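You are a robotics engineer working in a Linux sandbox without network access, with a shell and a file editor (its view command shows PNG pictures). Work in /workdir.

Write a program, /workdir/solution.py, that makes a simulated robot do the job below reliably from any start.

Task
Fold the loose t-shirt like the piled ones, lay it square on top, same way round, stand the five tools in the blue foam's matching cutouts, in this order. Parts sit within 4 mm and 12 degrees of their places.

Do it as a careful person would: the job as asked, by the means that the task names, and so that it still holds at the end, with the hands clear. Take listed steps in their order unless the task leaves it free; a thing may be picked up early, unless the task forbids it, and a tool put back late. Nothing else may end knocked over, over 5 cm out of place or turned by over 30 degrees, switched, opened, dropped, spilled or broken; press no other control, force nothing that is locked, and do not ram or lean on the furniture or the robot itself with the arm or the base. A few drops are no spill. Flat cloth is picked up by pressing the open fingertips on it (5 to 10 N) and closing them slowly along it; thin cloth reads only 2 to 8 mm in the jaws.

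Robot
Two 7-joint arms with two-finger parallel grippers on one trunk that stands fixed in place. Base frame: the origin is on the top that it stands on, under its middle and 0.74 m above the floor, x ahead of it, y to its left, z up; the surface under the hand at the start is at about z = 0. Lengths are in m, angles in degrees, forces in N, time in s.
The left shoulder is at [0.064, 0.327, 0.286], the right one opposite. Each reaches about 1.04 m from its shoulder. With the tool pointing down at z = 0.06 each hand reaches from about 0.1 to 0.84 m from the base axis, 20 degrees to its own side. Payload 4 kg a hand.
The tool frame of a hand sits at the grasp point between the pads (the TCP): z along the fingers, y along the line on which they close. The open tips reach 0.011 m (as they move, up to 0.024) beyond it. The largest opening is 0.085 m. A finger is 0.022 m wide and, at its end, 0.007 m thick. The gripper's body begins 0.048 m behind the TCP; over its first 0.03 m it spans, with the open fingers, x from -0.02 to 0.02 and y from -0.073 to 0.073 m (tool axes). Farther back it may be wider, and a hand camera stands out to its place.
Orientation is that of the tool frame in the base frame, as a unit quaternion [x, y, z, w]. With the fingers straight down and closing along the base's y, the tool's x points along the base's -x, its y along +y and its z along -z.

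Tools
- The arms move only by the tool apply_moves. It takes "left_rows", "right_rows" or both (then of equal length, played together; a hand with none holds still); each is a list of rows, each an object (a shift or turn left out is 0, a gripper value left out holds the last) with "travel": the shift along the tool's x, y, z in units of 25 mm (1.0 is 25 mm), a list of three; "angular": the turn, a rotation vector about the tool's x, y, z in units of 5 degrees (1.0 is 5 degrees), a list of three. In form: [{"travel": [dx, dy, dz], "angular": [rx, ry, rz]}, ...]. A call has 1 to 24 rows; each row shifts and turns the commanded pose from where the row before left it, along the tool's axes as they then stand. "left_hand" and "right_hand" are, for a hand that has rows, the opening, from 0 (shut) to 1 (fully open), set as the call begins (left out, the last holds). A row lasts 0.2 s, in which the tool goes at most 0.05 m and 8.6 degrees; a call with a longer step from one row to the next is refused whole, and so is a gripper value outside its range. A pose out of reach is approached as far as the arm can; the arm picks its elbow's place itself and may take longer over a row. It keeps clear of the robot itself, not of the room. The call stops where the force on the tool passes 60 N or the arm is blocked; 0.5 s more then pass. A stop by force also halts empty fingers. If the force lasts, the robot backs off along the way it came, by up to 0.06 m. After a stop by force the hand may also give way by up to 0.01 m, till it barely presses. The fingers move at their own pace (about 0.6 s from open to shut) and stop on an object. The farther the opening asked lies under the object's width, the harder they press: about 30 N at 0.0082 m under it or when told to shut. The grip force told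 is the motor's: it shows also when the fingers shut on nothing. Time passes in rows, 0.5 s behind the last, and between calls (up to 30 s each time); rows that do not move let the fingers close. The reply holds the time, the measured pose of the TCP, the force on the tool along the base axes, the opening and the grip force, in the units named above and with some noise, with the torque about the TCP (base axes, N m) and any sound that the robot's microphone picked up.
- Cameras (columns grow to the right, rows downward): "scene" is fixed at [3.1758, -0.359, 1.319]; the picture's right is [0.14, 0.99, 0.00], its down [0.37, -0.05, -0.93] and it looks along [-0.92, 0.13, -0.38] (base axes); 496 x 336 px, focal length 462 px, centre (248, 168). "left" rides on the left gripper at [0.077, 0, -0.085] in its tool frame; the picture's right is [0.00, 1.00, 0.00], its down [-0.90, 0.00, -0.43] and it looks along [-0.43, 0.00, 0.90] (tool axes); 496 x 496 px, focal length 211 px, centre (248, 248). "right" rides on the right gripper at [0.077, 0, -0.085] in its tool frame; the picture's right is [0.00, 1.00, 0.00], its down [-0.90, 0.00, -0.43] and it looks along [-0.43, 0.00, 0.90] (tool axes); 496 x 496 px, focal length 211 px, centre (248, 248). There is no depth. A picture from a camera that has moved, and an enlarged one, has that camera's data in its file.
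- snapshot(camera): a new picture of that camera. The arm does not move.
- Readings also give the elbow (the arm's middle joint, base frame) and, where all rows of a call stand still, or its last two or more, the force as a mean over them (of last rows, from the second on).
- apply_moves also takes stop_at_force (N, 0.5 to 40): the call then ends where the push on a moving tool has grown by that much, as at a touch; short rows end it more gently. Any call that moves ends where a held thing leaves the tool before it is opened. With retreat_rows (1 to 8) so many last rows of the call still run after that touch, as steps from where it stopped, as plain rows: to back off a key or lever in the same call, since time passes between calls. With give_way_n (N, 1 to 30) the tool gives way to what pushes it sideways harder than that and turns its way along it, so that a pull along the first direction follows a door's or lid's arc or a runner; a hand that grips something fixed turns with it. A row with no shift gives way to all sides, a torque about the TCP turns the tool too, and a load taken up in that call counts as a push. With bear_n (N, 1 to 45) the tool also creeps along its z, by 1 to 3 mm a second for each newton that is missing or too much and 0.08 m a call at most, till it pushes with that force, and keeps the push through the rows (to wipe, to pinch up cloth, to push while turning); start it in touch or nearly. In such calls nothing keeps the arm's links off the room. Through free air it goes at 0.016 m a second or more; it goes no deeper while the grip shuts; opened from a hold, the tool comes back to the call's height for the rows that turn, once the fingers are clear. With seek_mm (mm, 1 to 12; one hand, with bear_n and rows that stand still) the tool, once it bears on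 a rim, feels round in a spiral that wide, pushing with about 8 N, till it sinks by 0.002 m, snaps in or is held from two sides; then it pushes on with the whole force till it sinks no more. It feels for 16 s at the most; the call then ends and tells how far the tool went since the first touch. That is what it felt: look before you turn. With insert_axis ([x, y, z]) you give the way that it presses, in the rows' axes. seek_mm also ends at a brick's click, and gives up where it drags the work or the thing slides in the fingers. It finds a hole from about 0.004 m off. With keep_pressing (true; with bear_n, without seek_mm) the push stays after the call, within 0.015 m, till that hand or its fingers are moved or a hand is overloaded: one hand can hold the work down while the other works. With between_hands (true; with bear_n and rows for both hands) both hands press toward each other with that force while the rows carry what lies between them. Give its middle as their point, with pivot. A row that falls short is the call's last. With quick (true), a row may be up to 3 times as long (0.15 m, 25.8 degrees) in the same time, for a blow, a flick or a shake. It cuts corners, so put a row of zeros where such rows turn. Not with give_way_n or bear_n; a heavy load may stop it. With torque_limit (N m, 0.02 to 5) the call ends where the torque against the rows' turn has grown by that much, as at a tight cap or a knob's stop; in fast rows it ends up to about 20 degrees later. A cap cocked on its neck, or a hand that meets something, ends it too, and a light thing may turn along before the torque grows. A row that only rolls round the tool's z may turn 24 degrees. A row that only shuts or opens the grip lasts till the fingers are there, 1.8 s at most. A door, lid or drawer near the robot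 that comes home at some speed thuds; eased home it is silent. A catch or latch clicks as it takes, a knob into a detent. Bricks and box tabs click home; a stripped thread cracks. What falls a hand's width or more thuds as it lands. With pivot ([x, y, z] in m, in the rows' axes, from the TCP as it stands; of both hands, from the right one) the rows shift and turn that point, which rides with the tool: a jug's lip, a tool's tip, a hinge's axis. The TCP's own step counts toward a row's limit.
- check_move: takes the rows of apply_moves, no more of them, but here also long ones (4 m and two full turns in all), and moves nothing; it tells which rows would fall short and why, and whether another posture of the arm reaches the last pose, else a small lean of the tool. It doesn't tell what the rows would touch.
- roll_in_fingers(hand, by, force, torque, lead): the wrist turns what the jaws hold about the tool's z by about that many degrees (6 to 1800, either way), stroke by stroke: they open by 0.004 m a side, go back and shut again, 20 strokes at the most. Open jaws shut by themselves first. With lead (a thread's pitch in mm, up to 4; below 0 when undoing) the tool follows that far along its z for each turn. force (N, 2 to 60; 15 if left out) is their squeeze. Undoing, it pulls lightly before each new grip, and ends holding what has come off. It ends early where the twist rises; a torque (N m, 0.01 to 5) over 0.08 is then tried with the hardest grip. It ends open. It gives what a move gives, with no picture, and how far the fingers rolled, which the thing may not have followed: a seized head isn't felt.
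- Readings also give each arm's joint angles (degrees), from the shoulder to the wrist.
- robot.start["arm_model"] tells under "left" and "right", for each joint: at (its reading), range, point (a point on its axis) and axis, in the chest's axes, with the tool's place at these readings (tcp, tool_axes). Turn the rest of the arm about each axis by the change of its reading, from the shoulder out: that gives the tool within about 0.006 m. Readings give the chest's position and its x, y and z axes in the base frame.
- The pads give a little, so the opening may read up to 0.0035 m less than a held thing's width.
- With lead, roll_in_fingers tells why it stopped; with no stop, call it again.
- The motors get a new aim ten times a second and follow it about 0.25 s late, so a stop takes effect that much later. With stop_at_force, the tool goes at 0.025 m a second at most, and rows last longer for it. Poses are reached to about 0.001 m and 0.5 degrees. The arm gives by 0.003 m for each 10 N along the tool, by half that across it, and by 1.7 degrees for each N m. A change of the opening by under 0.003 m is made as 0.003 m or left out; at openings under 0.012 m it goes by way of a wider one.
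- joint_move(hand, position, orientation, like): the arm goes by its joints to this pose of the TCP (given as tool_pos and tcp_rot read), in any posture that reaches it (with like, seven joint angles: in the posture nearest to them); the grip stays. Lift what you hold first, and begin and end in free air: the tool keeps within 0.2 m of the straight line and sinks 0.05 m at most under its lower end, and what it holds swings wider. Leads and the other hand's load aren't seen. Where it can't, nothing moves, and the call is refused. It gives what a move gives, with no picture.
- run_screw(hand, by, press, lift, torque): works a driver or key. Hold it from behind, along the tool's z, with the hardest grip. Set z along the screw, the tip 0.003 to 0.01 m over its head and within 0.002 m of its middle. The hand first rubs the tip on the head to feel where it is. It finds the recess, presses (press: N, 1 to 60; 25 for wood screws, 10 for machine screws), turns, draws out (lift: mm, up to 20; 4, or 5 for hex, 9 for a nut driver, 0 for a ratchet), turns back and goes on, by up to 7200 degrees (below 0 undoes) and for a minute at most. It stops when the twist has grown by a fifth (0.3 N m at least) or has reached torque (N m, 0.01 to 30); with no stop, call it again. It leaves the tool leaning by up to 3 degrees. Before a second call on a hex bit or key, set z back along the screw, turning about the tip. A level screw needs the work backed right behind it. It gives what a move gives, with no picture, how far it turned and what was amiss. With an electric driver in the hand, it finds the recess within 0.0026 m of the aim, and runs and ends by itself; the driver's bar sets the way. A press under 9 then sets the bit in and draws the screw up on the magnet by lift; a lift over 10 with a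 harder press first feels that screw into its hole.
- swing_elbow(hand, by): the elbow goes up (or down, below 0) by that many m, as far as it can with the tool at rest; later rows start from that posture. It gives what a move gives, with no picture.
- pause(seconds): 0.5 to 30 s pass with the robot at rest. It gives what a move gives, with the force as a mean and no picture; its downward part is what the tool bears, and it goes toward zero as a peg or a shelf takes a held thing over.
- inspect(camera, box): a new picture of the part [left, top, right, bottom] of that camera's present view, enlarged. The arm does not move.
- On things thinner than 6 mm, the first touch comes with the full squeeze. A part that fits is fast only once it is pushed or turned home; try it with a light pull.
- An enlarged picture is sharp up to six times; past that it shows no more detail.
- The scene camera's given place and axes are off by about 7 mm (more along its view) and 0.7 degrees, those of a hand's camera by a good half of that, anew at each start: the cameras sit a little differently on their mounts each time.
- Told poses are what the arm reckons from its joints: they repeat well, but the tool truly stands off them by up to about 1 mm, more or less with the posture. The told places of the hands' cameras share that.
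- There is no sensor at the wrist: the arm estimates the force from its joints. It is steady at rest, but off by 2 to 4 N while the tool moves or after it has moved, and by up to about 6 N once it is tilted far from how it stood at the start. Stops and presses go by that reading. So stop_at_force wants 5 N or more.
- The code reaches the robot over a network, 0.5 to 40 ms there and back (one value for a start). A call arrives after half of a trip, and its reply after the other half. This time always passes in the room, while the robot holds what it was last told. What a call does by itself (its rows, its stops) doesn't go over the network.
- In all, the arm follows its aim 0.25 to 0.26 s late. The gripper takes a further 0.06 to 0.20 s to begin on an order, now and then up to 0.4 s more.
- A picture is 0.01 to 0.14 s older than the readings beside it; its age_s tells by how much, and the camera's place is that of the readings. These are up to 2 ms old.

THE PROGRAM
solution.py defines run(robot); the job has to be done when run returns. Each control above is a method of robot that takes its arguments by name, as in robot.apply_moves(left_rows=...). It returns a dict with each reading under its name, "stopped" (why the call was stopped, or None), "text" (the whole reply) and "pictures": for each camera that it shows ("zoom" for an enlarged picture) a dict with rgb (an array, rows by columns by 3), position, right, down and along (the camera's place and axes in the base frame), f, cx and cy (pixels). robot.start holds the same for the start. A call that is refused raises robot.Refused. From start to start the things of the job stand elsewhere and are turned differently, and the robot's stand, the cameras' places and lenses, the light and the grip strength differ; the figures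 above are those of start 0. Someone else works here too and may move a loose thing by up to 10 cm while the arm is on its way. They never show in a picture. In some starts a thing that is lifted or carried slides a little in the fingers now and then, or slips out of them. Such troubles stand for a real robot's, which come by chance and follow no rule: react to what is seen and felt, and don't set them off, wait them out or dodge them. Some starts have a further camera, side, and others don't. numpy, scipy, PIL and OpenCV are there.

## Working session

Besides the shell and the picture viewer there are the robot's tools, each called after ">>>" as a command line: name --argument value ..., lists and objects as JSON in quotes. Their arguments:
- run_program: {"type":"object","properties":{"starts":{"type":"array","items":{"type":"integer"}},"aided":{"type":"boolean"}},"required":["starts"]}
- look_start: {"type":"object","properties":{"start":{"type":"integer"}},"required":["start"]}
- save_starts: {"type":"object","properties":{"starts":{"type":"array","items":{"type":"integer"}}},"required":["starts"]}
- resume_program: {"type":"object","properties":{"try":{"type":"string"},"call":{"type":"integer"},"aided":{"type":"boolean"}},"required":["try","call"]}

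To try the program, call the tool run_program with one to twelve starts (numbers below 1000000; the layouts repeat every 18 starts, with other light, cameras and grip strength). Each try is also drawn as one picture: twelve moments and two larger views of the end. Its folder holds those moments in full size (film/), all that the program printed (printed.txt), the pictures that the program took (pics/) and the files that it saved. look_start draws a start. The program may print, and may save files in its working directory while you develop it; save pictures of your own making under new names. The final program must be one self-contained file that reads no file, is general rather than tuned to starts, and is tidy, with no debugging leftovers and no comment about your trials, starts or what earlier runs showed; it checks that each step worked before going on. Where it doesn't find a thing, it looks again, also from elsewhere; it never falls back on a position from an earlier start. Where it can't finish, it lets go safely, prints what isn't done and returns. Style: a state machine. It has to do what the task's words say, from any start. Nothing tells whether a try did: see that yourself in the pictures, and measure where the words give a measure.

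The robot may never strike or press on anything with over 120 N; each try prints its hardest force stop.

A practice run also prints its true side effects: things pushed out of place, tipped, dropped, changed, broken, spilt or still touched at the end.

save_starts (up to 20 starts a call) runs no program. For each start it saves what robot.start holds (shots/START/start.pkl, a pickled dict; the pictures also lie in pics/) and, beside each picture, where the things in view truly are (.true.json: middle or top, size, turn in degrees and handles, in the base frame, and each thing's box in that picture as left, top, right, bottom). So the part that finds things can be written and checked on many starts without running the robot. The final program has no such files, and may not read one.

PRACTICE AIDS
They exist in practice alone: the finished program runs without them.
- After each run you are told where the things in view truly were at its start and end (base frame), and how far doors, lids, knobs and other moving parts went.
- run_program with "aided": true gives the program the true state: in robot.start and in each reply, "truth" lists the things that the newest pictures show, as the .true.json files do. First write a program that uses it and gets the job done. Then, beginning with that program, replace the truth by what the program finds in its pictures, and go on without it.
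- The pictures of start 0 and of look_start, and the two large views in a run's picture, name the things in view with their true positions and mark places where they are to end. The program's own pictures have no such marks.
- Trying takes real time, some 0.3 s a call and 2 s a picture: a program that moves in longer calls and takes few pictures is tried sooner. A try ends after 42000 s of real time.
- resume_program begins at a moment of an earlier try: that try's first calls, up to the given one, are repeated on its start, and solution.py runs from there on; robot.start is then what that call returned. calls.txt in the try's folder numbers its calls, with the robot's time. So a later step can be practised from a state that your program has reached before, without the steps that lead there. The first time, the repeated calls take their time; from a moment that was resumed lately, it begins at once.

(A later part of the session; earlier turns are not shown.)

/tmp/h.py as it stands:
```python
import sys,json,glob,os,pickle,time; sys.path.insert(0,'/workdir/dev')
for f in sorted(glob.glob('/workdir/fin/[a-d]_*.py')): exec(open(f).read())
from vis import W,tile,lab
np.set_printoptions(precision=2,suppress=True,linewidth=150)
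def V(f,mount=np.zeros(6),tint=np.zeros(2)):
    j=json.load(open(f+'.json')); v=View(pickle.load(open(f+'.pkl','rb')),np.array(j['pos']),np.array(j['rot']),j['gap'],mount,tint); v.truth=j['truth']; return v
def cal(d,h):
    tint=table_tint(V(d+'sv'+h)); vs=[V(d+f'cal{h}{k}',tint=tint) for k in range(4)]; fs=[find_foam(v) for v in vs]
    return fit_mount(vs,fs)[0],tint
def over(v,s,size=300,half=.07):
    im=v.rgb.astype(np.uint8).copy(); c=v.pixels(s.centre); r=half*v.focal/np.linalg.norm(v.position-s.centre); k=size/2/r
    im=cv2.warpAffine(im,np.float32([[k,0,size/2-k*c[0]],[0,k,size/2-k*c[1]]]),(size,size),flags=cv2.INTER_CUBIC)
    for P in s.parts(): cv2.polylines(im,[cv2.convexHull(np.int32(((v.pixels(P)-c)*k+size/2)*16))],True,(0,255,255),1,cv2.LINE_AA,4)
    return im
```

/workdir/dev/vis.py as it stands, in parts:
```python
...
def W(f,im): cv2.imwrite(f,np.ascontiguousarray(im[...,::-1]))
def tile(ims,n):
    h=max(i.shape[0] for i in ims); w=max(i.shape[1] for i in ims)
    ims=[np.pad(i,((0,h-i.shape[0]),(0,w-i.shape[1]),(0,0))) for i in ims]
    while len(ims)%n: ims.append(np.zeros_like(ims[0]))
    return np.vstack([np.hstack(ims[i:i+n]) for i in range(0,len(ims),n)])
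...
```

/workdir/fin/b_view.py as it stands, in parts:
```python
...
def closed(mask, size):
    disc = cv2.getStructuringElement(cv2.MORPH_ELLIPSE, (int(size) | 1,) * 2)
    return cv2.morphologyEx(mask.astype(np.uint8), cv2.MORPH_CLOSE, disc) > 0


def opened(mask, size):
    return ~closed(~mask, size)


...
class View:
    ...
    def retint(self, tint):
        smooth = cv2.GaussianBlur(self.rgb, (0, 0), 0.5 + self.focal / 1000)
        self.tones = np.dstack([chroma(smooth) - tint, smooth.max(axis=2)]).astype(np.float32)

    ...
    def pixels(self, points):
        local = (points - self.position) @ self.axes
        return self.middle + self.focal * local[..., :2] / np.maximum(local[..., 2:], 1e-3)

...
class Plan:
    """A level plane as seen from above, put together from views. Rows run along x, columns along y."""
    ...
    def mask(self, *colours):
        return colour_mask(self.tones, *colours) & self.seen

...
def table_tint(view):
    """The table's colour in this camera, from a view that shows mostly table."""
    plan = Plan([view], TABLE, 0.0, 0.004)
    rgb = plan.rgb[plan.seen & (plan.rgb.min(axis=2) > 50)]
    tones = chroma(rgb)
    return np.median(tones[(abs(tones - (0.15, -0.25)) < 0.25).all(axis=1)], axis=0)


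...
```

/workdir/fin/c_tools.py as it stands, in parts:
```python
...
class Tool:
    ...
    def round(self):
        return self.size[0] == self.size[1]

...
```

```bash
cd /workdir; cat dev/e5.py dev/fake.py dev/mk.py dev/vis.py dev/sh.py dev/td.py; cat /tmp/t1.py /tmp/t2.py /tmp/t3.py; ls runs/013_start13 runs/013_start13/pics | head -150
```

```text
import json
HS=('left','right')
CUT={'pocket level':(.045,.035,90),'pocket tape':(-.032,.045,90),'earplug jar':(-.034,-.0547,None),'penlight':(.009,-.012,None),'lockout padlock':(.045,-.0595,90)}
ZT={'pocket level':.021,'pocket tape':.021,'earplug jar':.03,'penlight':.036,'lockout padlock':.026}
def shot(b,h,name,box=None):
    p=b.zoom(h,box,name) if box is not None else b.snap(h,name); json.dump({'truth':b.truth,'pos':b.pos(h).tolist(),'rot':b.rot(h).tolist(),'gap':b.gap(h)},open(name+'.json','w')); return p
def up(b,h,z): run_way(b,[{h:(A(*tipof(b,h)[:2],z),None)}],step=.048)
def slabs(b,tag):
    b.snap('left'); S=sorted(things(b,'folded crew t-shirt'),key=lambda t:-t['centre'][2]); log(tag,[(t['centre'],t['yaw']) for t in S]); return S
def push(b,edge,s,d,two,tag,tilt=0):
    S=slabs(b,'before '+tag)[-1]; C=A(*S['centre'][:2],0); a=S['yaw']%180-90+edge; n=U(a); half=.186 if edge%180==0 else .143
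    p=C-n*(half+.025)+U(a+90)*s; c=near_roll('left',p,a)
    run_way(b,[{'left':(p+A(0,0,.12),c)},{'left':(p+A(0,0,-.007 if two else .005),c)}],step=.048,hands={'left':1 if two else 0})
    for k in range(3):
        run_way(b,[{'left':(tipof(b,'left')+n*(d+.014)/3,c)}],step=.015); log('  tip',tipof(b,'left'),b.force('left')); slabs(b,'  step')
    run_way(b,[{'left':(tipof(b,'left')-n*.015,c)},{'left':(tipof(b,'left')-n*.015+A(0,0,.14),c)}],step=.048)
def run(robot):
    b=Bot(robot); T={t['name']:t for t in robot.start['truth']}; key=KEYS[tuple(np.round(robot.start['left_tool_pos'],3))]
    jm(b,'left',*tool('left',A(.42,.55,.33),0)); jm(b,'right',*tool('right',A(.42,-.15,.33),0))
    for h in HS: shot(b,h,'sv'+h[0]); T.update({t['name']:t for t in b.truth})
    run_way(b,[{'left':(A(.3,.72,.38),0)}],step=.048); shot(b,'left','pile')
    run_way(b,[{'left':(A(.45,.3,.3),0)}],step=.048); shot(b,'left','shirt')
    F=A(.31,-.105,0); HOME={'left':(A(.42,.55,.25),0),'right':(A(.36,-.4,.25),0)}
    for h,names in (('right',['pocket level','pocket tape','earplug jar']),('left',['penlight','lockout padlock'])):
        a=az(h,F)
        for k,(da,z,off) in enumerate(((-90,.14,.04),(0,.2,.0),(90,.14,.04),(0,.12,.07))):
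            run_way(b,[{h:(F-U(a+da)*off+A(0,0,z),a+da)}],step=.048); shot(b,h,f'cal{h[0]}{k}')
        for nm in names:
            tag=nm.split()[-1]
            for k in range(3):
                t=T[nm]; p=A(*t['centre'][:2],0); cc=lambda t,p: near_roll(h,p,t['yaw'] if CUT[nm][2] else 0)
                run_way(b,[{h:(p+A(0,0,.14),cc(t,p))}],step=.048,hands={h:1}); q=shot(b,h,f'{tag}{k}_above'); t=T[nm]=(things(b,nm) or [t])[0]
                if t['tilt']>30: log(nm,'fallen',t); break
                u=proj(q,t['centre']); 
                if 70<u[0]<420 and 70<u[1]<420: shot(b,h,f'{tag}{k}_zoom',[u[0]-70,u[1]-70,u[0]+70,u[1]+70])
                p=A(*t['centre'][:2],0); w=t['size'][1]; c=cc(t,p); zt=ZT[nm]
                run_way(b,[{h:(p+A(0,0,.12),c)},{h:(p+A(0,0,zt),c)}],step=.048,hands={h:min(1,(w+.025)/.085)}); shot(b,h,f'{tag}{k}_open'); b.grip(**{h:0}); brief(b,tag+' shut'); shot(b,h,f'{tag}{k}_shut'); log(things(b,nm))
                ok=b.gap(h)>w-.014
                if ok:
                    d=F+A(*CUT[nm][:2],0); c2=near_roll(h,d,CUT[nm][2] or 0)
                    for z in (.01,.03,.06,.1):
                        r=run_way(b,[{h:(p+A(0,0,zt+z),c)}],step=.03); brief(b,f'lift {z}')
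                        if b.gap(h)<w-.014: ok=False; break
                if ok:
                    r=run_way(b,[{h:(d+A(0,0,zt+.1),c2)}],step=.04); brief(b,'carried'); ok=b.gap(h)>w-.014
                if ok:
                    run_way(b,[{h:(d+A(0,0,zt+.028),c2)}],step=.03); shot(b,h,f'{tag}{k}_over'); log(things(b,nm))
                    b.go(**{h:(b.pos(h)-A(0,0,.032),None)},step=.004,stop_at_force=6); brief(b,'down'); log('floor',tipof(b,h)[2]-zt); shot(b,h,f'{tag}{k}_in'); log(things(b,nm),things(b,'tool foam'))
                b.grip(**{h:min(1,(w+.012)/.085)}); up(b,h,.15); shot(b,h,f'{tag}{k}_done'); T[nm]=(things(b,nm) or [t])[0]; log('after',T[nm])
                if ok: break
        run_way(b,[{h:(F+A(0,0,.16),a)}],step=.048,hands={h:1}); shot(b,h,'full'+h[0]); run_way(b,[{h:HOME[h]}],step=.048)
    push(b,0,-.11,.06,False,'rear single -.11'); push(b,0,.08,.06,True,'rear two +.08'); push(b,90,-.15,.04,False,'side single'); push(b,180,0,.09,True,'far two')
"""kinematic stand-in for dry runs: min-norm IK, prints joint-limit and clearance problems"""
import sys,pickle,json,glob,numpy as np,importlib.util,os
from scipy.spatial.transform import Rotation as Rot
sys.path.insert(0,'/workdir/dev')
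import lib0
def segd(a,b,c,d):
    s=np.linspace(0,1,12)[:,None]; P=a+(b-a)*s; Q=c+(d-c)*s
    return np.linalg.norm(P[:,None]-Q[None],axis=2).min()
class Fake:
    class Refused(Exception): pass
    def __init__(s,n):
        s.start=pickle.load(open(f'/workdir/shots/{n}/start.pkl','rb')); T={}
        for f in glob.glob(f'/workdir/shots/{n}/pics/*.true.json'):
            for t in json.load(open(f))['things']: T[t['name']]=t
        s.truth=list(T.values()); s.start['truth']=s.truth
        s.arm={h:lib0.Arm(m) for h,m in s.start['arm_model'].items()}; s.q={h:np.array(s.start[h+'_joint angles']) for h in s.arm}
        s.p={h:s.arm[h].fk(s.q[h])[:2] for h in s.arm}; s.t=0; s.g={'left':.085,'right':.085}; s.n=0
    def rep(s,**k):
        s.n+=1; r={'t':round(s.t,1),'stopped':None,'text':'t:','truth':s.truth,'pictures':{**s.start['pictures'],'zoom':s.start['pictures']['left']}}
        for h in s.arm:
            r.update({h+'_tool_pos':s.p[h][0].tolist(),h+'_tcp_rot':Rot.from_matrix(s.p[h][1]).as_quat().tolist(),h+'_contact_force':[0,0,0],h+'_ft_torque':[0,0,0],h+'_finger_gap':s.g[h],h+'_gripper_force':0,h+'_joint angles':s.q[h].tolist()})
        return r
    def snapshot(s,**k): return s.rep()
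    inspect=pause=snapshot
    def joint_move(s,hand,position,orientation,like=None):
        R=Rot.from_quat(orientation).as_matrix(); s.q[hand],e=s.arm[hand].ik(np.array(position),R,like); s.p[hand]=(np.array(position),R); s.t+=6; return s.rep()
    def caps(s,h):
        c,R,P,X=s.arm[h].fk(s.q[h]); z=R[:,2]; x=R[:,0]; y=R[:,1]
        return {'col':(P[1]*[1,1,0],P[1],.048),'up':(P[1],P[3],.048),'fore':(P[3],P[5],.045),'wr':(P[5],c-.13*z,.045),'body':(c-.075*z-.035*y,c-.075*z+.035*y,.035),'fing':(c-.05*z,c+.015*z,.015),'cam':(c+.07*x-.11*z-.035*y,c+.07*x-.11*z+.035*y,.022)}
    def apply_moves(s,**k):
        n=max(len(k.get(h+'_rows') or []) for h in s.arm); assert n<=24; msg={}
        for i in range(n):
            for h in s.arm:
                if k.get(h+'_rows'):
                    r=k[h+'_rows'][i]; tr=np.array(r.get('travel',[0,0,0]))*.025; an=np.array(r.get('angular',[0,0,0]))*5
                    lim=3 if k.get('quick') else 1
                    assert np.linalg.norm(tr)<=.05*lim and np.linalg.norm(an)<=8.6*lim,(tr,an)
                    if k.get('stop_at_force') and i>3: continue
                    p,R=s.p[h]; s.p[h]=(p+R@tr,R@Rot.from_rotvec(an,degrees=True).as_matrix())
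                    q0=s.q[h].copy(); q0[2]*=.9
                    s.q[h],e=s.arm[h].ik(*s.p[h],q0,False)
                    if e>.002: msg[h+' ik']=(round(e,3),s.p[h][0].round(2),s.q[h].round())
                    if abs(s.q[h]-q0).max()>25: msg[h+' jump']=(s.p[h][0].round(2),q0.round(),s.q[h].round())
            C={h:s.caps(h) for h in s.arm}; mast=(np.array([-.03,0,0]),np.array([-.06,0,.85]),.03)
            pairs=[(a+'L-'+c+'R',C['left'][a],C['right'][c]) for a in C['left'] for c in C['right']]+[(a+h[0]+'-mast',C[h][a],mast) for h in C for a in C[h]]+[(a+h[0]+'-own',C[h][a],C[h][o]) for h in C for a in('wr','body','cam') for o in ('col','up')]
            for nm,a,c in pairs:
                d=segd(a[0],a[1],c[0],c[1])-a[2]-c[2]
                if d<.03 and d<msg.get(nm,1): msg[nm]=round(d,3)
        for h in s.arm:
            if k.get(h+'_hand') is not None: s.g[h]=max(.004,.085*k[h+'_hand'])
        s.t+=.2*n+.5
        if msg: print('   !!',s.n+1,msg)
        return s.rep()
if __name__=='__main__':
    os.makedirs('/tmp/dry',exist_ok=True); os.chdir('/tmp/dry')
    sp=importlib.util.spec_from_file_location('sol','/workdir/solution.py'); m=importlib.util.module_from_spec(sp); sp.loader.exec_module(m)
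    for n in sys.argv[1:]:
        f=Fake(int(n))
        if hasattr(m,'dry'): m.dry(f)
        m.run(f)
import sys,pickle,glob,numpy as np
K={}
for f in glob.glob('/workdir/shots/*/start.pkl'):
    d=pickle.load(open(f,'rb')); K[tuple(float(x) for x in np.round(d['left_tool_pos'],3))]=int(f.split('/')[-2])
open('/workdir/solution.py','w').write(''.join(open('/workdir/dev/'+f).read()+'\n' for f in sys.argv[1:])+'KEYS='+repr(K)+'\n')
import pickle,numpy as np,cv2
def L(f): return pickle.load(open(f,'rb'))
def proj(p,X):
    d=np.asarray(X,float)-p['position']; z=d@p['along']
    return np.stack([p['cx']+p['f']*(d@p['right'])/z,p['cy']+p['f']*(d@p['down'])/z],-1),z
def rect(p,x0=-.3,x1=.8,y0=-.5,y1=1.1,res=.001,z=0,grid=True):
    # image: up = +x, left = +y
    xs=np.arange(x1,x0,-res); ys=np.arange(y1,y0,-res)
    X=np.stack(np.broadcast_arrays(xs[:,None],ys[None,:],z),-1)
    uv,d=proj(p,X); uv=(uv-.5).astype(np.float32); uv[d<=0]=-10
    im=cv2.remap(np.asarray(p['rgb']),uv[...,0],uv[...,1],cv2.INTER_CUBIC)
    if grid:
        ov=im.copy()
        for x in np.arange(np.ceil(x0*10)/10,x1+1e-6,.1):
            r=int(round((x1-x)/res)); cv2.line(ov,(0,r),(im.shape[1],r),(0,255,255),1); cv2.putText(im,f'{x:.1f}',(2,r-2),0,.45,(0,255,255),1);cv2.putText(ov,f'{x:.1f}',(2,r-2),0,.45,(0,255,255),1)
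        for y in np.arange(np.ceil(y0*10)/10,y1+1e-6,.1):
            c=int(round((y1-y)/res)); cv2.line(ov,(c,0),(c,im.shape[0]),(0,255,255),1); cv2.putText(im,f'{y:.1f}',(c+2,12),0,.45,(0,255,255),1);cv2.putText(ov,f'{y:.1f}',(c+2,12),0,.45,(0,255,255),1)
        im=cv2.addWeighted(im,.65,ov,.35,0)
    return im
def W(f,im): cv2.imwrite(f,np.ascontiguousarray(im[...,::-1]))
def tile(ims,n):
    h=max(i.shape[0] for i in ims); w=max(i.shape[1] for i in ims)
    ims=[np.pad(i,((0,h-i.shape[0]),(0,w-i.shape[1]),(0,0))) for i in ims]
    while len(ims)%n: ims.append(np.zeros_like(ims[0]))
    return np.vstack([np.hstack(ims[i:i+n]) for i in range(0,len(ims),n)])
def lab(im,t):
    im=np.ascontiguousarray(im).copy(); cv2.putText(im,t,(30,30),0,.6,(0,0,0),4); cv2.putText(im,t,(30,30),0,.6,(255,255,0),1); return im
import sys,cv2,numpy as np,os
sys.path.insert(0,'/workdir/dev')
from vis import *
# usage: sh.py out ncols scale files...
out,n,sc=sys.argv[1],int(sys.argv[2]),float(sys.argv[3]); ims=[]
for f in sys.argv[4:]:
    if not os.path.exists(f): continue
    im=cv2.imread(f)[...,::-1]; im=cv2.resize(im,None,fx=sc,fy=sc,interpolation=cv2.INTER_AREA if sc<1 else cv2.INTER_CUBIC)
    ims.append(lab(im,f.replace('runs/','').replace('.png','').replace('_start','_')))
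W('/workdir/v/'+out+'.png',tile(ims,n))
import sys,cv2,numpy as np,os
sys.path.insert(0,'/workdir/dev')
from vis import *
# usage: td.py out ncols res x0,x1,y0,y1 z files(prefix; l and r merged when no extension)
out,n,res=sys.argv[1],int(sys.argv[2]),float(sys.argv[3]); x0,x1,y0,y1=map(float,sys.argv[4].split(',')); z=float(sys.argv[5]); ims=[]
for f in sys.argv[6:]:
    if f.endswith('.pkl'):
        if not os.path.exists(f): continue
        im=rect(L(f),x0,x1,y0,y1,res,z)
    else:
        if not os.path.exists(f+'l.pkl'): continue
        a,b=L(f+'l.pkl'),L(f+'r.pkl'); im=rect(a,x0,x1,y0,y1,res,z); im2=rect(b,x0,x1,y0,y1,res,z)
        k=int((y1-(a['position'][1]+b['position'][1])/2)/res); im[:,k:]=im2[:,k:]
    ims.append(lab(im,f.replace('runs/','').replace('.pkl','').replace('_start','_')))
W('/workdir/v/'+out+'.png',tile(ims,n))
import sys,json,glob,os,pickle; sys.path.insert(0,'/workdir/dev')
exec(open('/workdir/fin/a_base.py').read()+open('/workdir/fin/b_view.py').read())
from types import SimpleNamespace as NS
from vis import W,tile
np.set_printoptions(precision=2,suppress=True,linewidth=150)
TOOLS=[NS(name=n,size=np.array(s),round=s[0]==s[1]) for n,s in (('level',(.09,.018,.034)),('tape',(.06,.05,.034)),('jar',(.044,.044,.057)),('penlight',(.031,.031,.072)),('padlock',(.038,.022,.076)))]
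def V(f,mount=np.zeros(6),tint=np.zeros(2)):
    j=json.load(open(f+'.json')); v=View(pickle.load(open(f+'.pkl','rb')),np.array(j['pos']),np.array(j['rot']),j['gap'],mount,tint); v.truth=j['truth']; return v
ims=[]
for f in ('011_start0/calr0','011_start1/level0_open','011_start1/tape0_open','011_start13/penlight0_open','011_start13/padlock0_shut','013_start13/p3l','013_start13/m2l','011_start7/call0'):
    v=V('runs/'+f); im=v.rgb.copy(); im[~v.clear]=im[~v.clear]*.7+(0,70,0); ims.append(im.astype(np.uint8))
W('v/a.png',tile(ims,4))
for s in ():
    d=f'runs/011_start{s}/'; tint=table_tint(V(d+'svr')); vs=[V(d+f'calr{k}',tint=tint) for k in range(4)]; fs=[find_foam(v) for v in vs]
    print(s,tint,[len(f.cutouts) for f in fs]); m,e=fit_mount(vs,fs); print('  mount',m[:3]*1000,m[3:],'err',e*1000)
    for v in vs:
        f=find_foam(v); print('   ',f.outline.centre[:2]*1000,round(f.outline.yaw,1),np.array([f.outline.length,f.outline.width])*1000,*[f"{n[:3]} {np.round(c.centre[:2]*1000,1)} {c.length*1000:.1f}x{c.width*1000:.1f}" for n,c in sorted(f.cutouts.items())])
exec(open('/tmp/h.py').read())
ims=[]
for s in (0,1,7,13,14,3):
    d=f'runs/011_start{s}/'; m,t=cal(d,'r')
    for tool in TOOLS:
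        mm,tt=(m,t) if tool.name in('level','tape','jar') else (np.zeros(6),table_tint(V(d+'svl')))
        for kind in ('zoom','above','open'):
            if not os.path.exists(d+tool.name+'0_'+kind+'.pkl'): continue
            v=V(d+tool.name+'0_'+kind,mm,tt); t0=time.time(); f=find_tool(v,tool); T=[x for x in v.truth if tool.name in x['name']]
            if f is None or not T: print(s,tool.name,kind,f and f.quality,len(T)); continue
            print(s,tool.name,kind,(f.centre-T[0]['centre'])*1000,'' if tool.round else round(wrap(angle_of(f.axes[:,0])-T[0]['yaw'],180),1),round(f.quality,2),f.stands,round(time.time()-t0,1))
            if kind!='above' and s in(0,13,14): ims.append(lab(over(v,f),f'{s}'))
W('v/a.png',tile(ims,6))
exec(open('/tmp/h.py').read())
PAL={'cloth':(255,128,0),'red':(255,0,0),'purple':(160,0,200),'green':(0,200,0),'yellow':(255,255,0),'blue':(0,0,255),'black':(0,0,0),'white':(255,255,255)}
def classes(v):
    im=np.full(v.rgb.shape,128,np.uint8)
    for n in ('white','cloth','red','purple','green','blue','yellow','black'): im[colour_mask(v.tones,n)]=PAL[n]
    im[~v.clear]=(0,80,80); return im
if __name__=='__main__':
    a=[];b=[]
    for f in sys.argv[1:]:
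        d=os.path.dirname(f)+'/'; ref=[x for x in (d+'svl',d+'il') if os.path.exists(x+'.json')][0]
        if f[-1]=='r' or any(k in f for k in('level','tape','jar')): ref=ref[:-1]+'r'
        v=V(f,tint=table_tint(V(ref))); a.append(v.rgb.astype(np.uint8)); b.append(classes(v))
    W('v/a.png',tile(a[:4]+b[:4]+a[4:]+b[4:],4))
runs/013_start13:
calls.txt
d2.pkl
d2.png
d3.pkl
d3.png
film
film.png
h1.pkl
h1.png
h2.pkl
h2.png
h3.pkl
h3.png
il.json
il.pkl
il.png
ir.json
ir.pkl
ir.png
log.txt
m2l.json
m2l.pkl
m2l.png
m2r.json
m2r.pkl
m2r.png
p3l.json
p3l.pkl
p3l.png
p3r.json
p3r.pkl
p3r.png
pa0.json
pa0.pkl
pa0.png
pa1.json
pa1.pkl
pa1.png
pa2.json
pa2.pkl
pa2.png
pa3.json
pa3.pkl
pa3.png
pa4.json
pa4.pkl
pa4.png
pb0.json
pb0.pkl
pb0.png
pb1.json
pb1.pkl
pb1.png
pb2.json
pb2.pkl
pb2.png
pb3.json
pb3.pkl
pb3.png
pics
printed.txt
s0l.json
s0l.pkl
s0l.png
s0r.json
s0r.pkl
s0r.png
s1l.json
s1l.pkl
s1l.png
s1r.json
s1r.pkl
s1r.png
s2l.json
s2l.pkl
s2l.png
s2r.json
s2r.pkl
s2r.png
solution.py
w1.pkl
w1.png
w2.pkl
w2.png
w3.pkl
w3.png
w4.pkl
w4.png

runs/013_start13/pics:
000_left.json
000_left.png
000_right.json
000_right.png
000_scene.json
000_scene.png
000_side.json
000_side.png
005_left.json
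005_left.png
006_right.json
006_right.png
008_right.json
008_right.png
016_right.json
016_right.png
019_right.json
019_right.png
026_right.json
026_right.png
029_right.json
029_right.png
036_right.json
036_right.png
038_left.json
038_left.png
046_left.json
046_left.png
049_left.json
049_left.png
056_left.json
056_left.png
063_left.json
063_left.png
064_right.json
064_right.png
072_zoom.json
072_zoom.png
078_left.json
078_left.png
079_right.json
079_right.png
080_zoom.json
080_zoom.png
099_zoom.json
099_zoom.png
102_left.json
102_left.png
103_right.json
103_right.png
105_zoom.json
105_zoom.png
114_left.json
114_left.png
115_right.json
115_right.png
116_zoom.json
116_zoom.png
121_left.json
```

```bash
cd /workdir; cat runs/013_start13/log.txt | cut -c1-260 | head -90
```

```text
VAR (0.055, 0.185, 0, 0, 0.025, 'C', 15)
  STOPPED  stopped in row 19 (right hand): the held thing left the tool; the commanded pose is now the measured one
[46] prepared t=89.6 real=303 | l [0.249 0.6   0.199] g46.4 F[-1.3 -0.7  0.2] gf0.0 q[-82  11 -32 113   7  58  17] | r [ 0.211 -0.104  0.15 ] g85.1 F[ 1.1  1.  -0.2] gf0.1 q[ 63   6   8 128  -1  46 -55]
[53] bear t=103.7 real=476 | l [0.516 0.45  0.001] g42.2 F[-0.4  0.9  2.8] gf0.7 q[-14  44   1 101  -1  36  14] | r [0.534 0.099 0.002] g42.2 F[ 1.6 -0.7  6.2] gf0.9 q[ 42  61   1  59  -1  60 -40]
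[54] shut t=104.8 real=544 | l [0.517 0.45  0.002] g2.9 F[-0.3  0.4  5.7] gf41.2 q[-14  43   1 101  -1  35  14] | r [0.535 0.101 0.004] g3.8 F[0.7 1.7 7.7] gf41.7 q[ 43  60   1  59  -1  60 -40]
[55] hang t=110.0 real=797 | l [0.277 0.225 0.703] g2.9 F[ 1.2 -1.6 -2.8] gf41.9 q[ 11 -21   0  52 -10 106 -18] | r [ 0.278 -0.202  0.648] g3.8 F[ 0.   2.9 -2. ] gf41.6 q[ 28 -19  -1  59  -1 106 -29]
SHIRT {'centre': [0.258, 0.016, 0.347], 'corners': [[0.203, 0.269, 0.143], [0.229, -0.239, 0.148], [0.301, -0.206, 0.668], [0.252, 0.28, 0.144]], 'top_z': 0.72, 'own_corners': [[0.292, -0.206, 0.657], [0.289, 0.227, 0.712], [0.264, 0.244, 0.144], [0.263, -0.20
[58] laid t=117.1 real=1156 | l [0.539 0.225 0.05 ] g2.9 F[-0.5 -2.8  1.7] gf41.6 q[ 10  40  -4  95   4  45 -16] | r [ 0.54  -0.204  0.05 ] g3.8 F[ 1.3  2.  -0.2] gf42.3 q[19 40  6 95 -6 44 -9]
SHIRT {'centre': [0.483, 0.011, 0.011], 'corners': [[0.359, 0.276, 0.001], [0.359, -0.226, 0.003], [0.575, -0.234, 0.003], [0.586, 0.258, 0.004]], 'top_z': 0.064, 'own_corners': [[0.568, -0.213, 0.021], [0.556, 0.23, 0.031], [0.441, 0.245, 0.001], [0.437, -0.2
[62] s1 t=121.3 real=1224 | l [0.401 0.161 0.299] g85.1 F[0.2 0.2 0.5] gf0.0 q[ 20  10  -8  92   2  78 -28] | r [ 0.402 -0.161  0.3  ] g84.8 F[ 1.6  0.4 -0.1] gf0.1 q[ 30  10   5  92  -1  78 -25]
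SHIRT {'centre': [0.483, 0.011, 0.011], 'corners': [[0.359, 0.276, 0.001], [0.359, -0.226, 0.003], [0.575, -0.234, 0.003], [0.586, 0.258, 0.004]], 'top_z': 0.064, 'own_corners': [[0.568, -0.213, 0.021], [0.556, 0.23, 0.031], [0.441, 0.245, 0.001], [0.437, -0.2
collar [ 0.2593  0.0264 -0.1719] 0.0033171989696082417
collar [ 0.2634  0.0225 -0.0573] 0.0033541966595782525
[67] bear t=145.4 real=1333 | l [0.331 0.212 0.   ] g42.9 F[-1.8 -0.4  7.1] gf0.3 q[ 22  33  -1 135   3  12 154] | r [ 0.334 -0.162  0.001] g42.2 F[-0.2  0.4  6.1] gf0.2 q[ 31  34   0 130  -1  16 150]
[68] shut t=150.9 real=1571 | l [0.332 0.212 0.002] g3.8 F[-0.4 -1.7  6.6] gf6.0 q[ 23  32  -1 135   3  12 154] | r [ 0.335 -0.161  0.002] g4.8 F[1.2 1.  7.3] gf8.0 q[ 31  33   0 130   0  16 150]
[69] shut eased t=151.6 real=1605 | l [0.331 0.212 0.003] g3.8 F[ 0.7 -1.4  1.6] gf5.4 q[ 23  32  -1 135   3  13 154] | r [ 0.334 -0.162  0.003] g4.5 F[0.7 2.4 1.1] gf7.9 q[ 31  33   0 130   0  16 150]
[70] shut open t=152.5 real=1655 | l [0.331 0.212 0.003] g13.1 F[ 0.3 -0.7  1.5] gf0.3 q[ 23  32  -1 135   3  13 154] | r [ 0.334 -0.162  0.003] g12.5 F[0.6 1.5 0.7] gf0.2 q[ 31  33   0 130   0  16 150]
[71] shut again t=158.0 real=1911 | l [0.331 0.212 0.003] g3.8 F[ 0.5 -1.6  1.1] gf7.1 q[ 23  32  -1 135   3  13 154] | r [ 0.334 -0.162  0.004] g4.5 F[0.8 2.1 0.6] gf5.7 q[ 31  33   0 130   0  16 150]
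[72] shut open t=158.9 real=1950 | l [0.331 0.212 0.003] g12.8 F[ 0.3 -0.6  1.5] gf0.7 q[ 23  32  -1 135   3  13 154] | r [ 0.334 -0.162  0.003] g12.5 F[0.7 1.5 1.4] gf0.4 q[ 31  33   0 130   0  16 150]
[73] shut again t=164.4 real=2145 | l [0.331 0.212 0.003] g3.5 F[ 0.5 -1.6  1. ] gf9.9 q[ 23  32  -1 135   3  13 154] | r [ 0.334 -0.162  0.003] g4.5 F[1.  2.  0.9] gf5.7 q[ 31  33   0 130   0  16 150]
[74] shut open t=165.3 real=2169 | l [0.331 0.212 0.003] g12.8 F[ 0.3 -0.2  1.3] gf0.5 q[ 23  32  -1 135   3  13 154] | r [ 0.334 -0.162  0.004] g12.5 F[0.7 1.5 0.9] gf0.3 q[ 31  33   0 130   0  16 150]
[75] shut again t=170.8 real=2309 | l [0.331 0.212 0.003] g2.9 F[ 0.4 -1.1  0.8] gf42.0 q[ 22  32  -1 135   3  13 154] | r [ 0.333 -0.162  0.003] g3.8 F[1.3 1.6 0.6] gf14.2 q[ 31  33   0 130   0  16 150]
[76] hang2 t=174.9 real=2429 | l [0.231 0.169 0.634] g2.9 F[ 0.1 -1.2 -1.1] gf42.0 q[ 26 -22  -3  62  -9 107 146] | r [ 0.231 -0.2    0.636] g3.8 F[ 1.2  0.8 -0.7] gf13.8 q[ 31 -24  -1  64  -3 106 146]
SHIRT {'centre': [0.246, -0.024, 0.407], 'corners': [[0.237, 0.233, 0.472], [0.245, -0.269, 0.452], [0.27, -0.264, 0.456], [0.271, 0.243, 0.454]], 'top_z': 0.655, 'own_corners': [[0.313, -0.202, 0.063], [0.282, 0.168, 0.054], [0.216, 0.17, 0.502], [0.209, -0.1
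[78] mid t=180.2 real=2547 | l [0.45 0.17 0.15] g2.9 F[-0.2 -0.8  1.2] gf41.8 q[ 18  24  -6 103   3  53 155] | r [ 0.45  -0.198  0.149] g3.8 F[1.8 1.8 0.6] gf13.8 q[ 21  22   4 105  -2  52 164]
SHIRT {'centre': [0.49, -0.022, 0.038], 'corners': [[0.319, 0.2, 0.009], [0.313, -0.231, 0.018], [0.616, -0.262, 0.004], [0.625, 0.217, 0.002]], 'top_z': 0.166, 'own_corners': [[0.327, -0.222, 0.002], [0.319, 0.191, 0.002], [0.454, 0.18, 0.019], [0.478, -0.212
hem 0.3000000000000001 0.2830000000000001
SHIRT {'centre': [0.429, -0.027, 0.009], 'corners': [[0.28, -0.223, 0.002], [0.551, -0.275, 0.005], [0.593, 0.2, 0.02], [0.294, 0.198, 0.004]], 'top_z': 0.035, 'own_corners': [[0.313, -0.23, 0.004], [0.298, 0.187, 0.001], [0.432, 0.177, 0.015], [0.433, -0.211,
SHIRT {'centre': [0.429, -0.026, 0.009], 'corners': [[0.279, -0.222, 0.002], [0.551, -0.275, 0.006], [0.594, 0.2, 0.019], [0.293, 0.206, 0.004]], 'top_z': 0.035, 'own_corners': [[0.314, -0.233, 0.002], [0.295, 0.195, 0.002], [0.432, 0.177, 0.015], [0.433, -0.2
[90] s2 t=205.3 real=2661 | l [0.401 0.145 0.3  ] g85.1 F[-2.1  0.4  0.2] gf0.1 q[ 29  11   1  91   0  78 -28] | r [ 0.4   -0.175  0.3  ] g85.1 F[ 0.9  0.6 -1.4] gf0.1 q[ 26   9   2  94   0  77 -24]
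SHIRT {'centre': [0.429, -0.026, 0.009], 'corners': [[0.279, -0.222, 0.002], [0.551, -0.275, 0.006], [0.594, 0.2, 0.019], [0.293, 0.206, 0.004]], 'top_z': 0.035, 'own_corners': [[0.314, -0.233, 0.002], [0.295, 0.195, 0.002], [0.432, 0.177, 0.015], [0.433, -0.2
span 0.25500000000000006 0.5870000000000004
pa0 [([0.195, 0.729, 0.029], 101.0), ([0.19, 0.729, 0.009], 98.0)]
plan [0.195 0.729 0.192] [[3.0, 0.118, 4.741, -6.774, 0.052], [0.0, 0.063, -0.009, -4.095, 0.331]]
[97] pushed t=228.9 real=2703 | l [0.34  0.833 0.11 ] g85.1 F[-0.7  0.3  0.9] gf0.1 q[-52  45  17  73 -13  64 -11] | r [ 0.45 -0.2   0.25] g85.1 F[ 1.  -0.2  0.6] gf0.1 q[ 17  16  -2  94   0  70 156]
expected [ 0.1972  0.6845 -0.1587]
pa1 [([0.199, 0.678, 0.029], 84.0), ([0.195, 0.691, 0.009], 81.0)]
plan [ 0.199   0.678  -0.1047] [[0.0, 0.068, -0.02, -4.254, 0.331]]
[102] pushed t=245.1 real=2735 | l [0.478 0.685 0.108] g85.1 F[-0.7 -0.2  0.9] gf0.1 q[-31  42  16  80 -12  60 -44] | r [ 0.45  -0.2    0.251] g85.1 F[ 1.  -0.1  0.8] gf0.0 q[ 17  16  -2  94   0  70 156]
expected [ 0.4235  0.4715 -1.5134]
pa2 [([0.46, 0.467, 0.029], 18.0), ([0.466, 0.477, 0.009], 17.0)]
plan [ 0.46    0.467  -1.2566] [[2.0, 0.03, 3.379, -4.464, 0.059], [0.0, 0.026, -0.117, -0.169, 0.054]]
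[106] pushed t=254.7 real=2800 | l [0.42  0.311 0.109] g85.1 F[-0.1  0.4  0.8] gf0.1 q[-20  24 -30 117  18  43  66] | r [ 0.45 -0.2   0.25] g85.1 F[1.1 0.  0.7] gf0.0 q[ 17  16  -2  94   0  70 156]
expected [ 0.4411  0.522  -1.5217]
pa3 [([0.432, 0.526, 0.029], 7.0), ([0.429, 0.534, 0.009], 6.0)]
plan [ 0.432   0.526  -1.4486] [[0.0, 0.039, -0.093, -1.384, 0.054]]
[110] pushed t=264.4 real=2848 | l [0.462 0.684 0.11 ] g85.1 F[-0.9  1.2 -0.1] gf0.1 q[-34  40  12  83  -9  58 -44] | r [ 0.45 -0.2   0.25] g85.1 F[1.1 0.4 0.6] gf0.3 q[ 17  16  -2  94   0  70 156]
expected [ 0.4331  0.4726 -1.5227]
pa4 [([0.43, 0.471, 0.029], 3.0), ([0.433, 0.481, 0.009], 2.0)]
[115] bear t=276.6 real=2920 | l [ 0.297 -0.131 -0.001] g60.8 F[-3.   1.8  8.6] gf1.4 q[ 62  48  -1  91   1  41 -63] | r [ 0.569 -0.131 -0.001] g60.8 F[-0.7  0.6  9.6] gf1.2 q[ 21  50  -1  85   1  45 153]
[116] shut t=282.1 real=3106 | l [ 0.3   -0.132  0.004] g7.0 F[ 1.6  0.5 10.6] gf15.2 q[ 62  47   0  91   1  42 -64] | r [ 0.571 -0.13   0.005] g7.0 F[1.6 0.8 9.7] gf23.9 q[ 20  50  -1  84   1  46 153]
drape [0.4309 0.4541 0.    ] 0.2742173214818737 -87.0
[119] lift3 t=287.1 real=3276 | l [0.295 0.306 0.587] g6.7 F[ 0.4 -1.3 -0.5] gf13.8 q[  9 -20   1  69   2 106  80] | r [0.308 0.036 0.583] g6.4 F[ 1.  -0.4 -1.1] gf20.3 q[ 57   9   2  44   0 105  32]
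[120] hang3 t=289.5 real=3348 | l [0.294 0.583 0.589] g6.7 F[-1.6 -1.9  0.6] gf13.7 q[ 10  -8  44  57  10 106 126] | r [0.308 0.31  0.591] g6.4 F[ 1.   1.3 -1.8] gf20.6 q[69 25  2 34 -2 76 20]
SHIRT {'centre': [0.306, 0.462, 0.425], 'corners': [[0.259, 0.628, 0.233], [0.298, 0.299, 0.573], [0.381, 0.367, 0.209], [0.286, 0.661, 0.395]], 'top_z': 0.62, 'own_corners': [[0.265, 0.595, 0.524], [0.264, 0.629, 0.221], [0.305, 0.529, 0.109], [0.3, 0.421, 0.
[122] draped t=294.3 real=3505 | l [0.308 0.587 0.055] g6.7 F[ 0.2 -0.9  2.3] gf14.0 q[-22  30  32 123 -28  34 162] | r [0.325 0.311 0.056] g6.4 F[2.1 0.3 2.1] gf20.9 q[69 66  5 36 -4 78 22]
SHIRT {'centre': [0.424, 0.472, 0.053], 'corners': [[0.292, 0.607, 0.062], [0.32, 0.297, 0.043], [0.573, 0.345, 0.065], [0.557, 0.655, 0.039]], 'top_z': 0.092, 'own_corners': [[0.357, 0.607, 0.041], [0.438, 0.639, 0.041], [0.346, 0.526, 0.04], [0.333, 0.427, 0
SHIRT {'centre': [0.425, 0.472, 0.052], 'corners': [[0.289, 0.611, 0.052], [0.319, 0.295, 0.052], [0.574, 0.344, 0.063], [0.551, 0.661, 0.047]], 'top_z': 0.089, 'own_corners': [[0.357, 0.607, 0.041], [0.439, 0.639, 0.041], [0.346, 0.526, 0.04], [0.333, 0.428, 
pb0 [([0.43, 0.471, 0.029], 3.0), ([0.433, 0.481, 0.009], 2.0)]
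plan [ 0.43    0.471  -1.5184] [[2.0, -0.03, 2.939, 4.112, 0.399]]
[131] pushed t=318.7 real=3821 | l [0.393 0.783 0.114] g84.8 F[-0.3 -0.9  1. ] gf0.0 q[-46  51   3  59   8  80  40] | r [ 0.419 -0.249  0.25 ] g34.6 F[0.9 0.1 0.2] gf0.1 q[ 36  11  28 102  -5  69   4]
expected [0.1902 0.7273 0.1221]
pb1 [([0.202, 0.711, 0.029], 95.0), ([0.235, 0.717, 0.009], 80.0)]
plan [0.202  0.711  0.0873] [[1.0, -0.073, 1.653, 2.787, 0.02]]
[135] pushed t=327.4 real=3908 | l [0.292 0.578 0.109] g84.8 F[-0.8 -1.3  1. ] gf0.0 q[-13  17  26 129  12  30 -72] | r [ 0.419 -0.249  0.25 ] g34.6 F[ 0.7  0.2 -0.2] gf0.0 q[ 36  11  28 102  -5  69   4]
expected [0.1982 0.7294 0.1429]
pb2 [([0.184, 0.744, 0.029], 98.0), ([0.217, 0.756, 0.009], 83.0)]
plan [0.184  0.744  0.1396] [[3.0, 0.013, -1.552, 0.32, 0.015]]
[139] pushed t=337.2 real=3981 | l [0.177 0.893 0.111] g84.8 F[-0.4 -0.1  0.1] gf0.0 q[-70  59  33  49 -30  94  -4] | r [ 0.419 -0.249  0.25 ] g34.6 F[ 0.8  0.2 -0.5] gf0.1 q[ 36  11  28 102  -5  69   4]
expected [0.1864 0.7291 0.1444]
pb3 [([0.194, 0.719, 0.029], 98.0), ([0.227, 0.731, 0.009], 83.0)]
SHIRT {'centre': [0.193, 0.716, 0.052], 'corners': [[-0.009, 0.821, 0.046], [0.069, 0.566, 0.052], [0.381, 0.627, 0.051], [0.305, 0.878, 0.06]], 'top_z': 0.086, 'own_corners': [[0.066, 0.632, 0.041], [0.025, 0.71, 0.041], [0.147, 0.631, 0.04], [0.247, 0.629, 0
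```

```bash
cd /workdir; d=runs/013_start13; python3 dev/sh.py a 4 0.8 $d/il.png $d/ir.png $d/s0l.png $d/s0r.png $d/s1l.png $d/s1r.png $d/m2l.png $d/m2r.png $d/s2l.png $d/s2r.png $d/pa4.png $d/pb0.png
```

```text
(no output)
```

View /workdir/v/a.png

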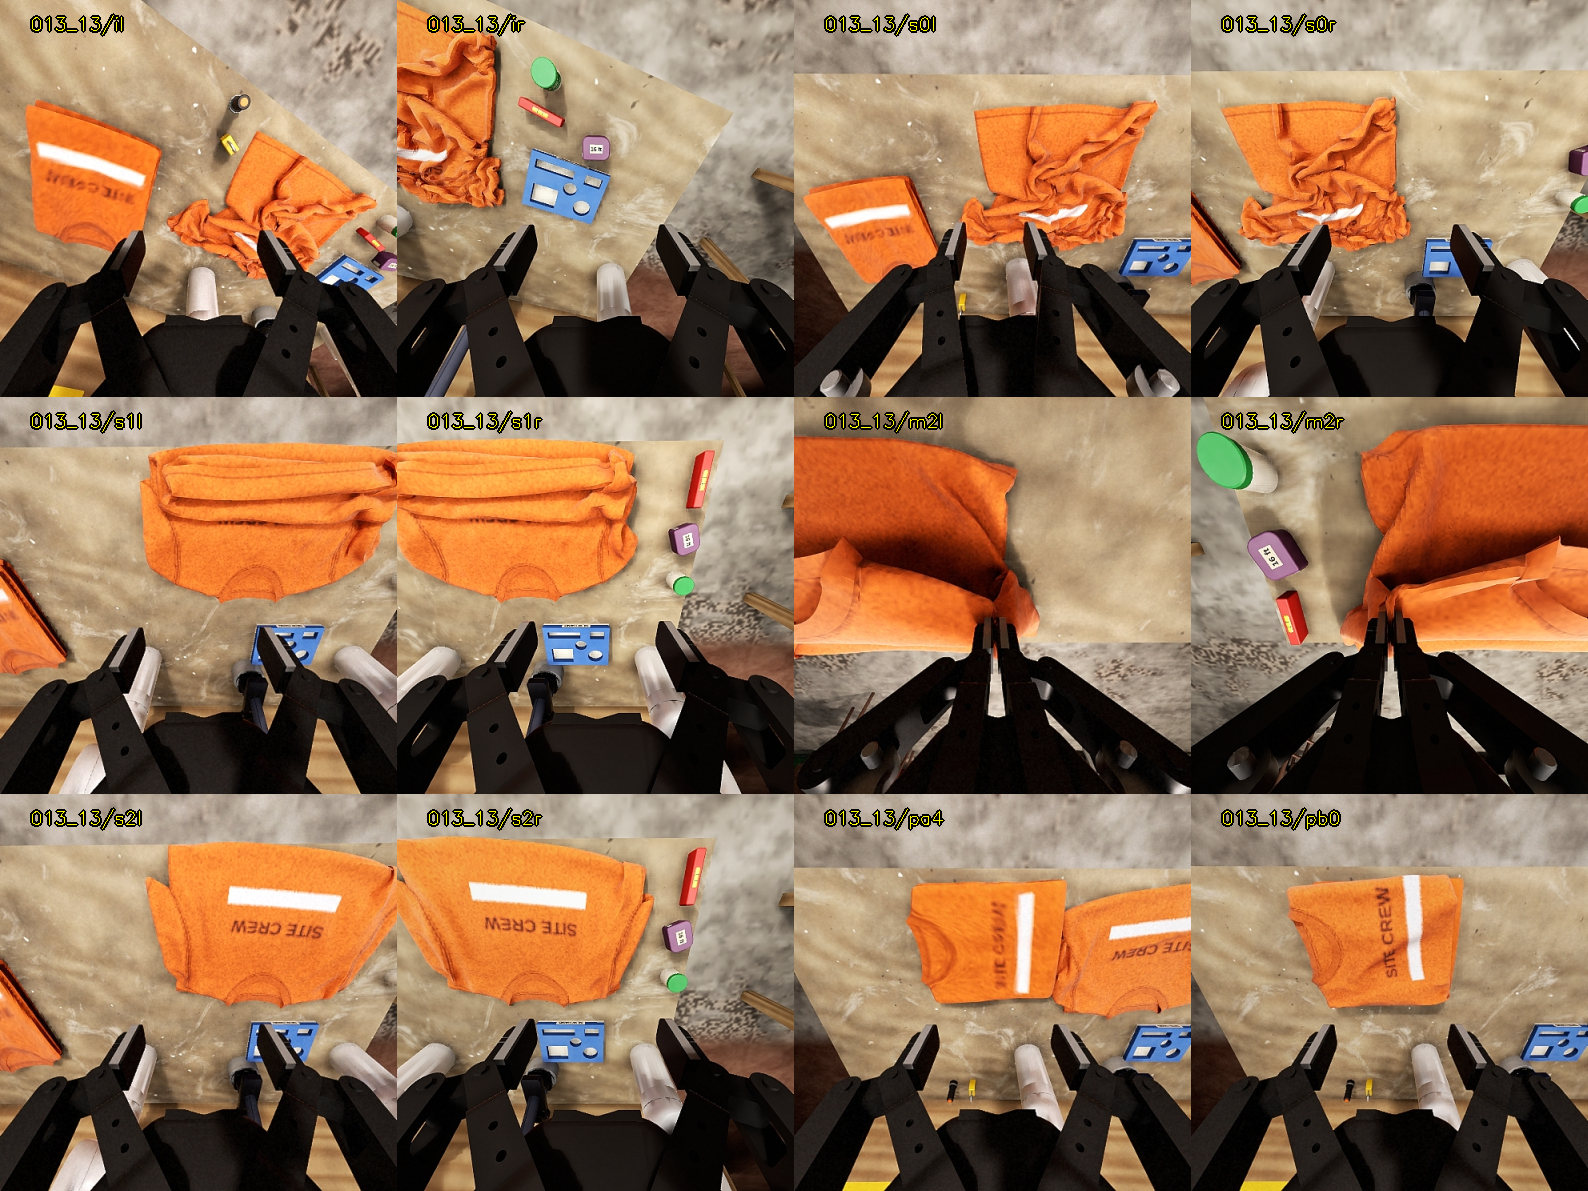

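```bash
cd /workdir; cat > /tmp/t4.py <<'E'
exec(open('/tmp/h.py').read())
ims=[]
import itertools
fs=[f'runs/011_start{s}/svl' for s in (0,1,3,7,13,14)]+[f'runs/013_start{s}/il' for s in (4,9,43,187)]
for f in fs:
    v=V(f); v.retint(table_tint(v))
    row=[]
    for nm in ('padlock','penlight'):
        T=[x for x in v.truth if nm in x['name']]
        if not T: row.append(np.zeros((150,150,3),np.uint8)); continue
        c=v.pixels(np.array(T[0]['centre'])); k=3
        row.append(cv2.warpAffine(v.rgb.astype(np.uint8),np.float32([[k,0,75-k*c[0]],[0,k,75-k*c[1]]]),(150,150),flags=cv2.INTER_CUBIC))
        t=np.array(T[0]['centre']); t[2]=.03; u=v.pixels(t).astype(int); w=v.tones[u[1]-6:u[1]+7,u[0]-6:u[0]+7].reshape(-1,3)
        i=np.argsort(w[:,1] if nm=='padlock' else w[:,2])[:25]
        print(f[5:],nm,w[i].mean(0),v.rgb[u[1]-6:u[1]+7,u[0]-6:u[0]+7].reshape(-1,3)[i].mean(0).round(),end=' | ')
    P=Plan([v],TABLE,0.,.003); tb=P.seen&(abs(P.tones[...,:2])<.08).all(2)
    m=opened(closed(P.mask('cloth','yellow'),3),13); w=P.tones[m]; i=np.argsort(w[:,0])[:len(w)//50]
    print('table',np.median(P.tones[tb][:,2]).round(),'cloth',np.median(w,0),'bright',w[i].mean(0),P.rgb[m][i].mean(0).round())
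    ims.append(np.vstack(row))
W('v/a.png',tile(ims,10))
E
python3 /tmp/t4.py
```

```text
011_start0/svl padlock [  0.    -0.7  166.87] [167. 136.  42.] | 011_start0/svl penlight [ 0.24 -0.18 24.1 ] [24. 12.  4.] | table 153.0 cloth [  0.51  -0.64 209.02] bright [  0.27  -0.38 215.07] [216. 133.  60.]
011_start1/svl padlock [ -0.06  -0.68 240.36] [244. 235.  93.] | 011_start1/svl penlight [ 0.03  0.11 65.07] [61. 52. 46.] | table 211.0 cloth [  0.37  -0.59 253.06] bright [  0.15  -0.46 250.77] [251. 195.  96.]
011_start3/svl padlock [ -0.02  -1.04 216.09] [210. 174.  38.] | 011_start3/svl penlight [ 0.27 -0.09 39.87] [37. 19.  9.] | table 200.0 cloth [  0.43  -0.62 252.87] bright [  0.15  -0.47 252.59] [253. 174.  75.]
011_start7/svl padlock [  0.16  -1.77 152.92] [147.  92.   1.] | 011_start7/svl penlight [ 0.15 -0.01 41.78] [40. 23. 12.] | table 177.0 cloth [  0.56  -0.64 246.11] bright [  0.28  -0.37 240.64] [241. 140.  62.]
011_start13/svl padlock [ -0.09  -0.55 234.01] [234. 217.  89.] | 011_start13/svl penlight [-0.01  0.14 71.42] [62. 53. 47.] | table 185.0 cloth [  0.5   -0.6  247.73] bright [  0.24  -0.41 248.82] [250. 164.  82.]
011_start14/svl padlock [  0.1   -1.76 166.86] [160. 117.   5.] | 011_start14/svl penlight [ 0.16  0.09 13.76] [12.  6.  3.] | table 128.0 cloth [  0.62  -0.64 197.03] bright [  0.24  -0.52 178.42] [179. 116.  49.]
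013_start4/il padlock [  0.07  -0.87 164.56] [158. 118.  27.] | 013_start4/il penlight [ 0.28 -0.03 24.71] [25. 12.  6.] | table 188.0 cloth [  0.48  -0.62 247.44] bright [  0.22  -0.43 251.01] [252. 161.  71.]
013_start9/il padlock [  0.    -0.99 208.58] [207. 175.  47.] | 013_start9/il penlight [ 0.32 -0.1  23.66] [23. 11.  5.] | table 168.0 cloth [  0.5   -0.62 224.09] bright [  0.24  -0.39 247.85] [249. 163.  81.]
013_start43/il padlock [  0.11  -1.38 147.89] [143. 106.   9.] | 013_start43/il penlight [ 0.04  0.08 92.21] [85. 69. 55.] | table 151.0 cloth [  0.56  -0.63 202.76] bright [  0.31  -0.3  204.39] [205. 125.  65.]
013_start187/il padlock [  0.02  -1.04 206.01] [206. 162.  36.] | 013_start187/il penlight [ 0.08  0.01 37.22] [34. 22. 13.] | table 179.0 cloth [  0.54  -0.62 240.62] bright [  0.29  -0.36 243.84] [244. 145.  69.]
```

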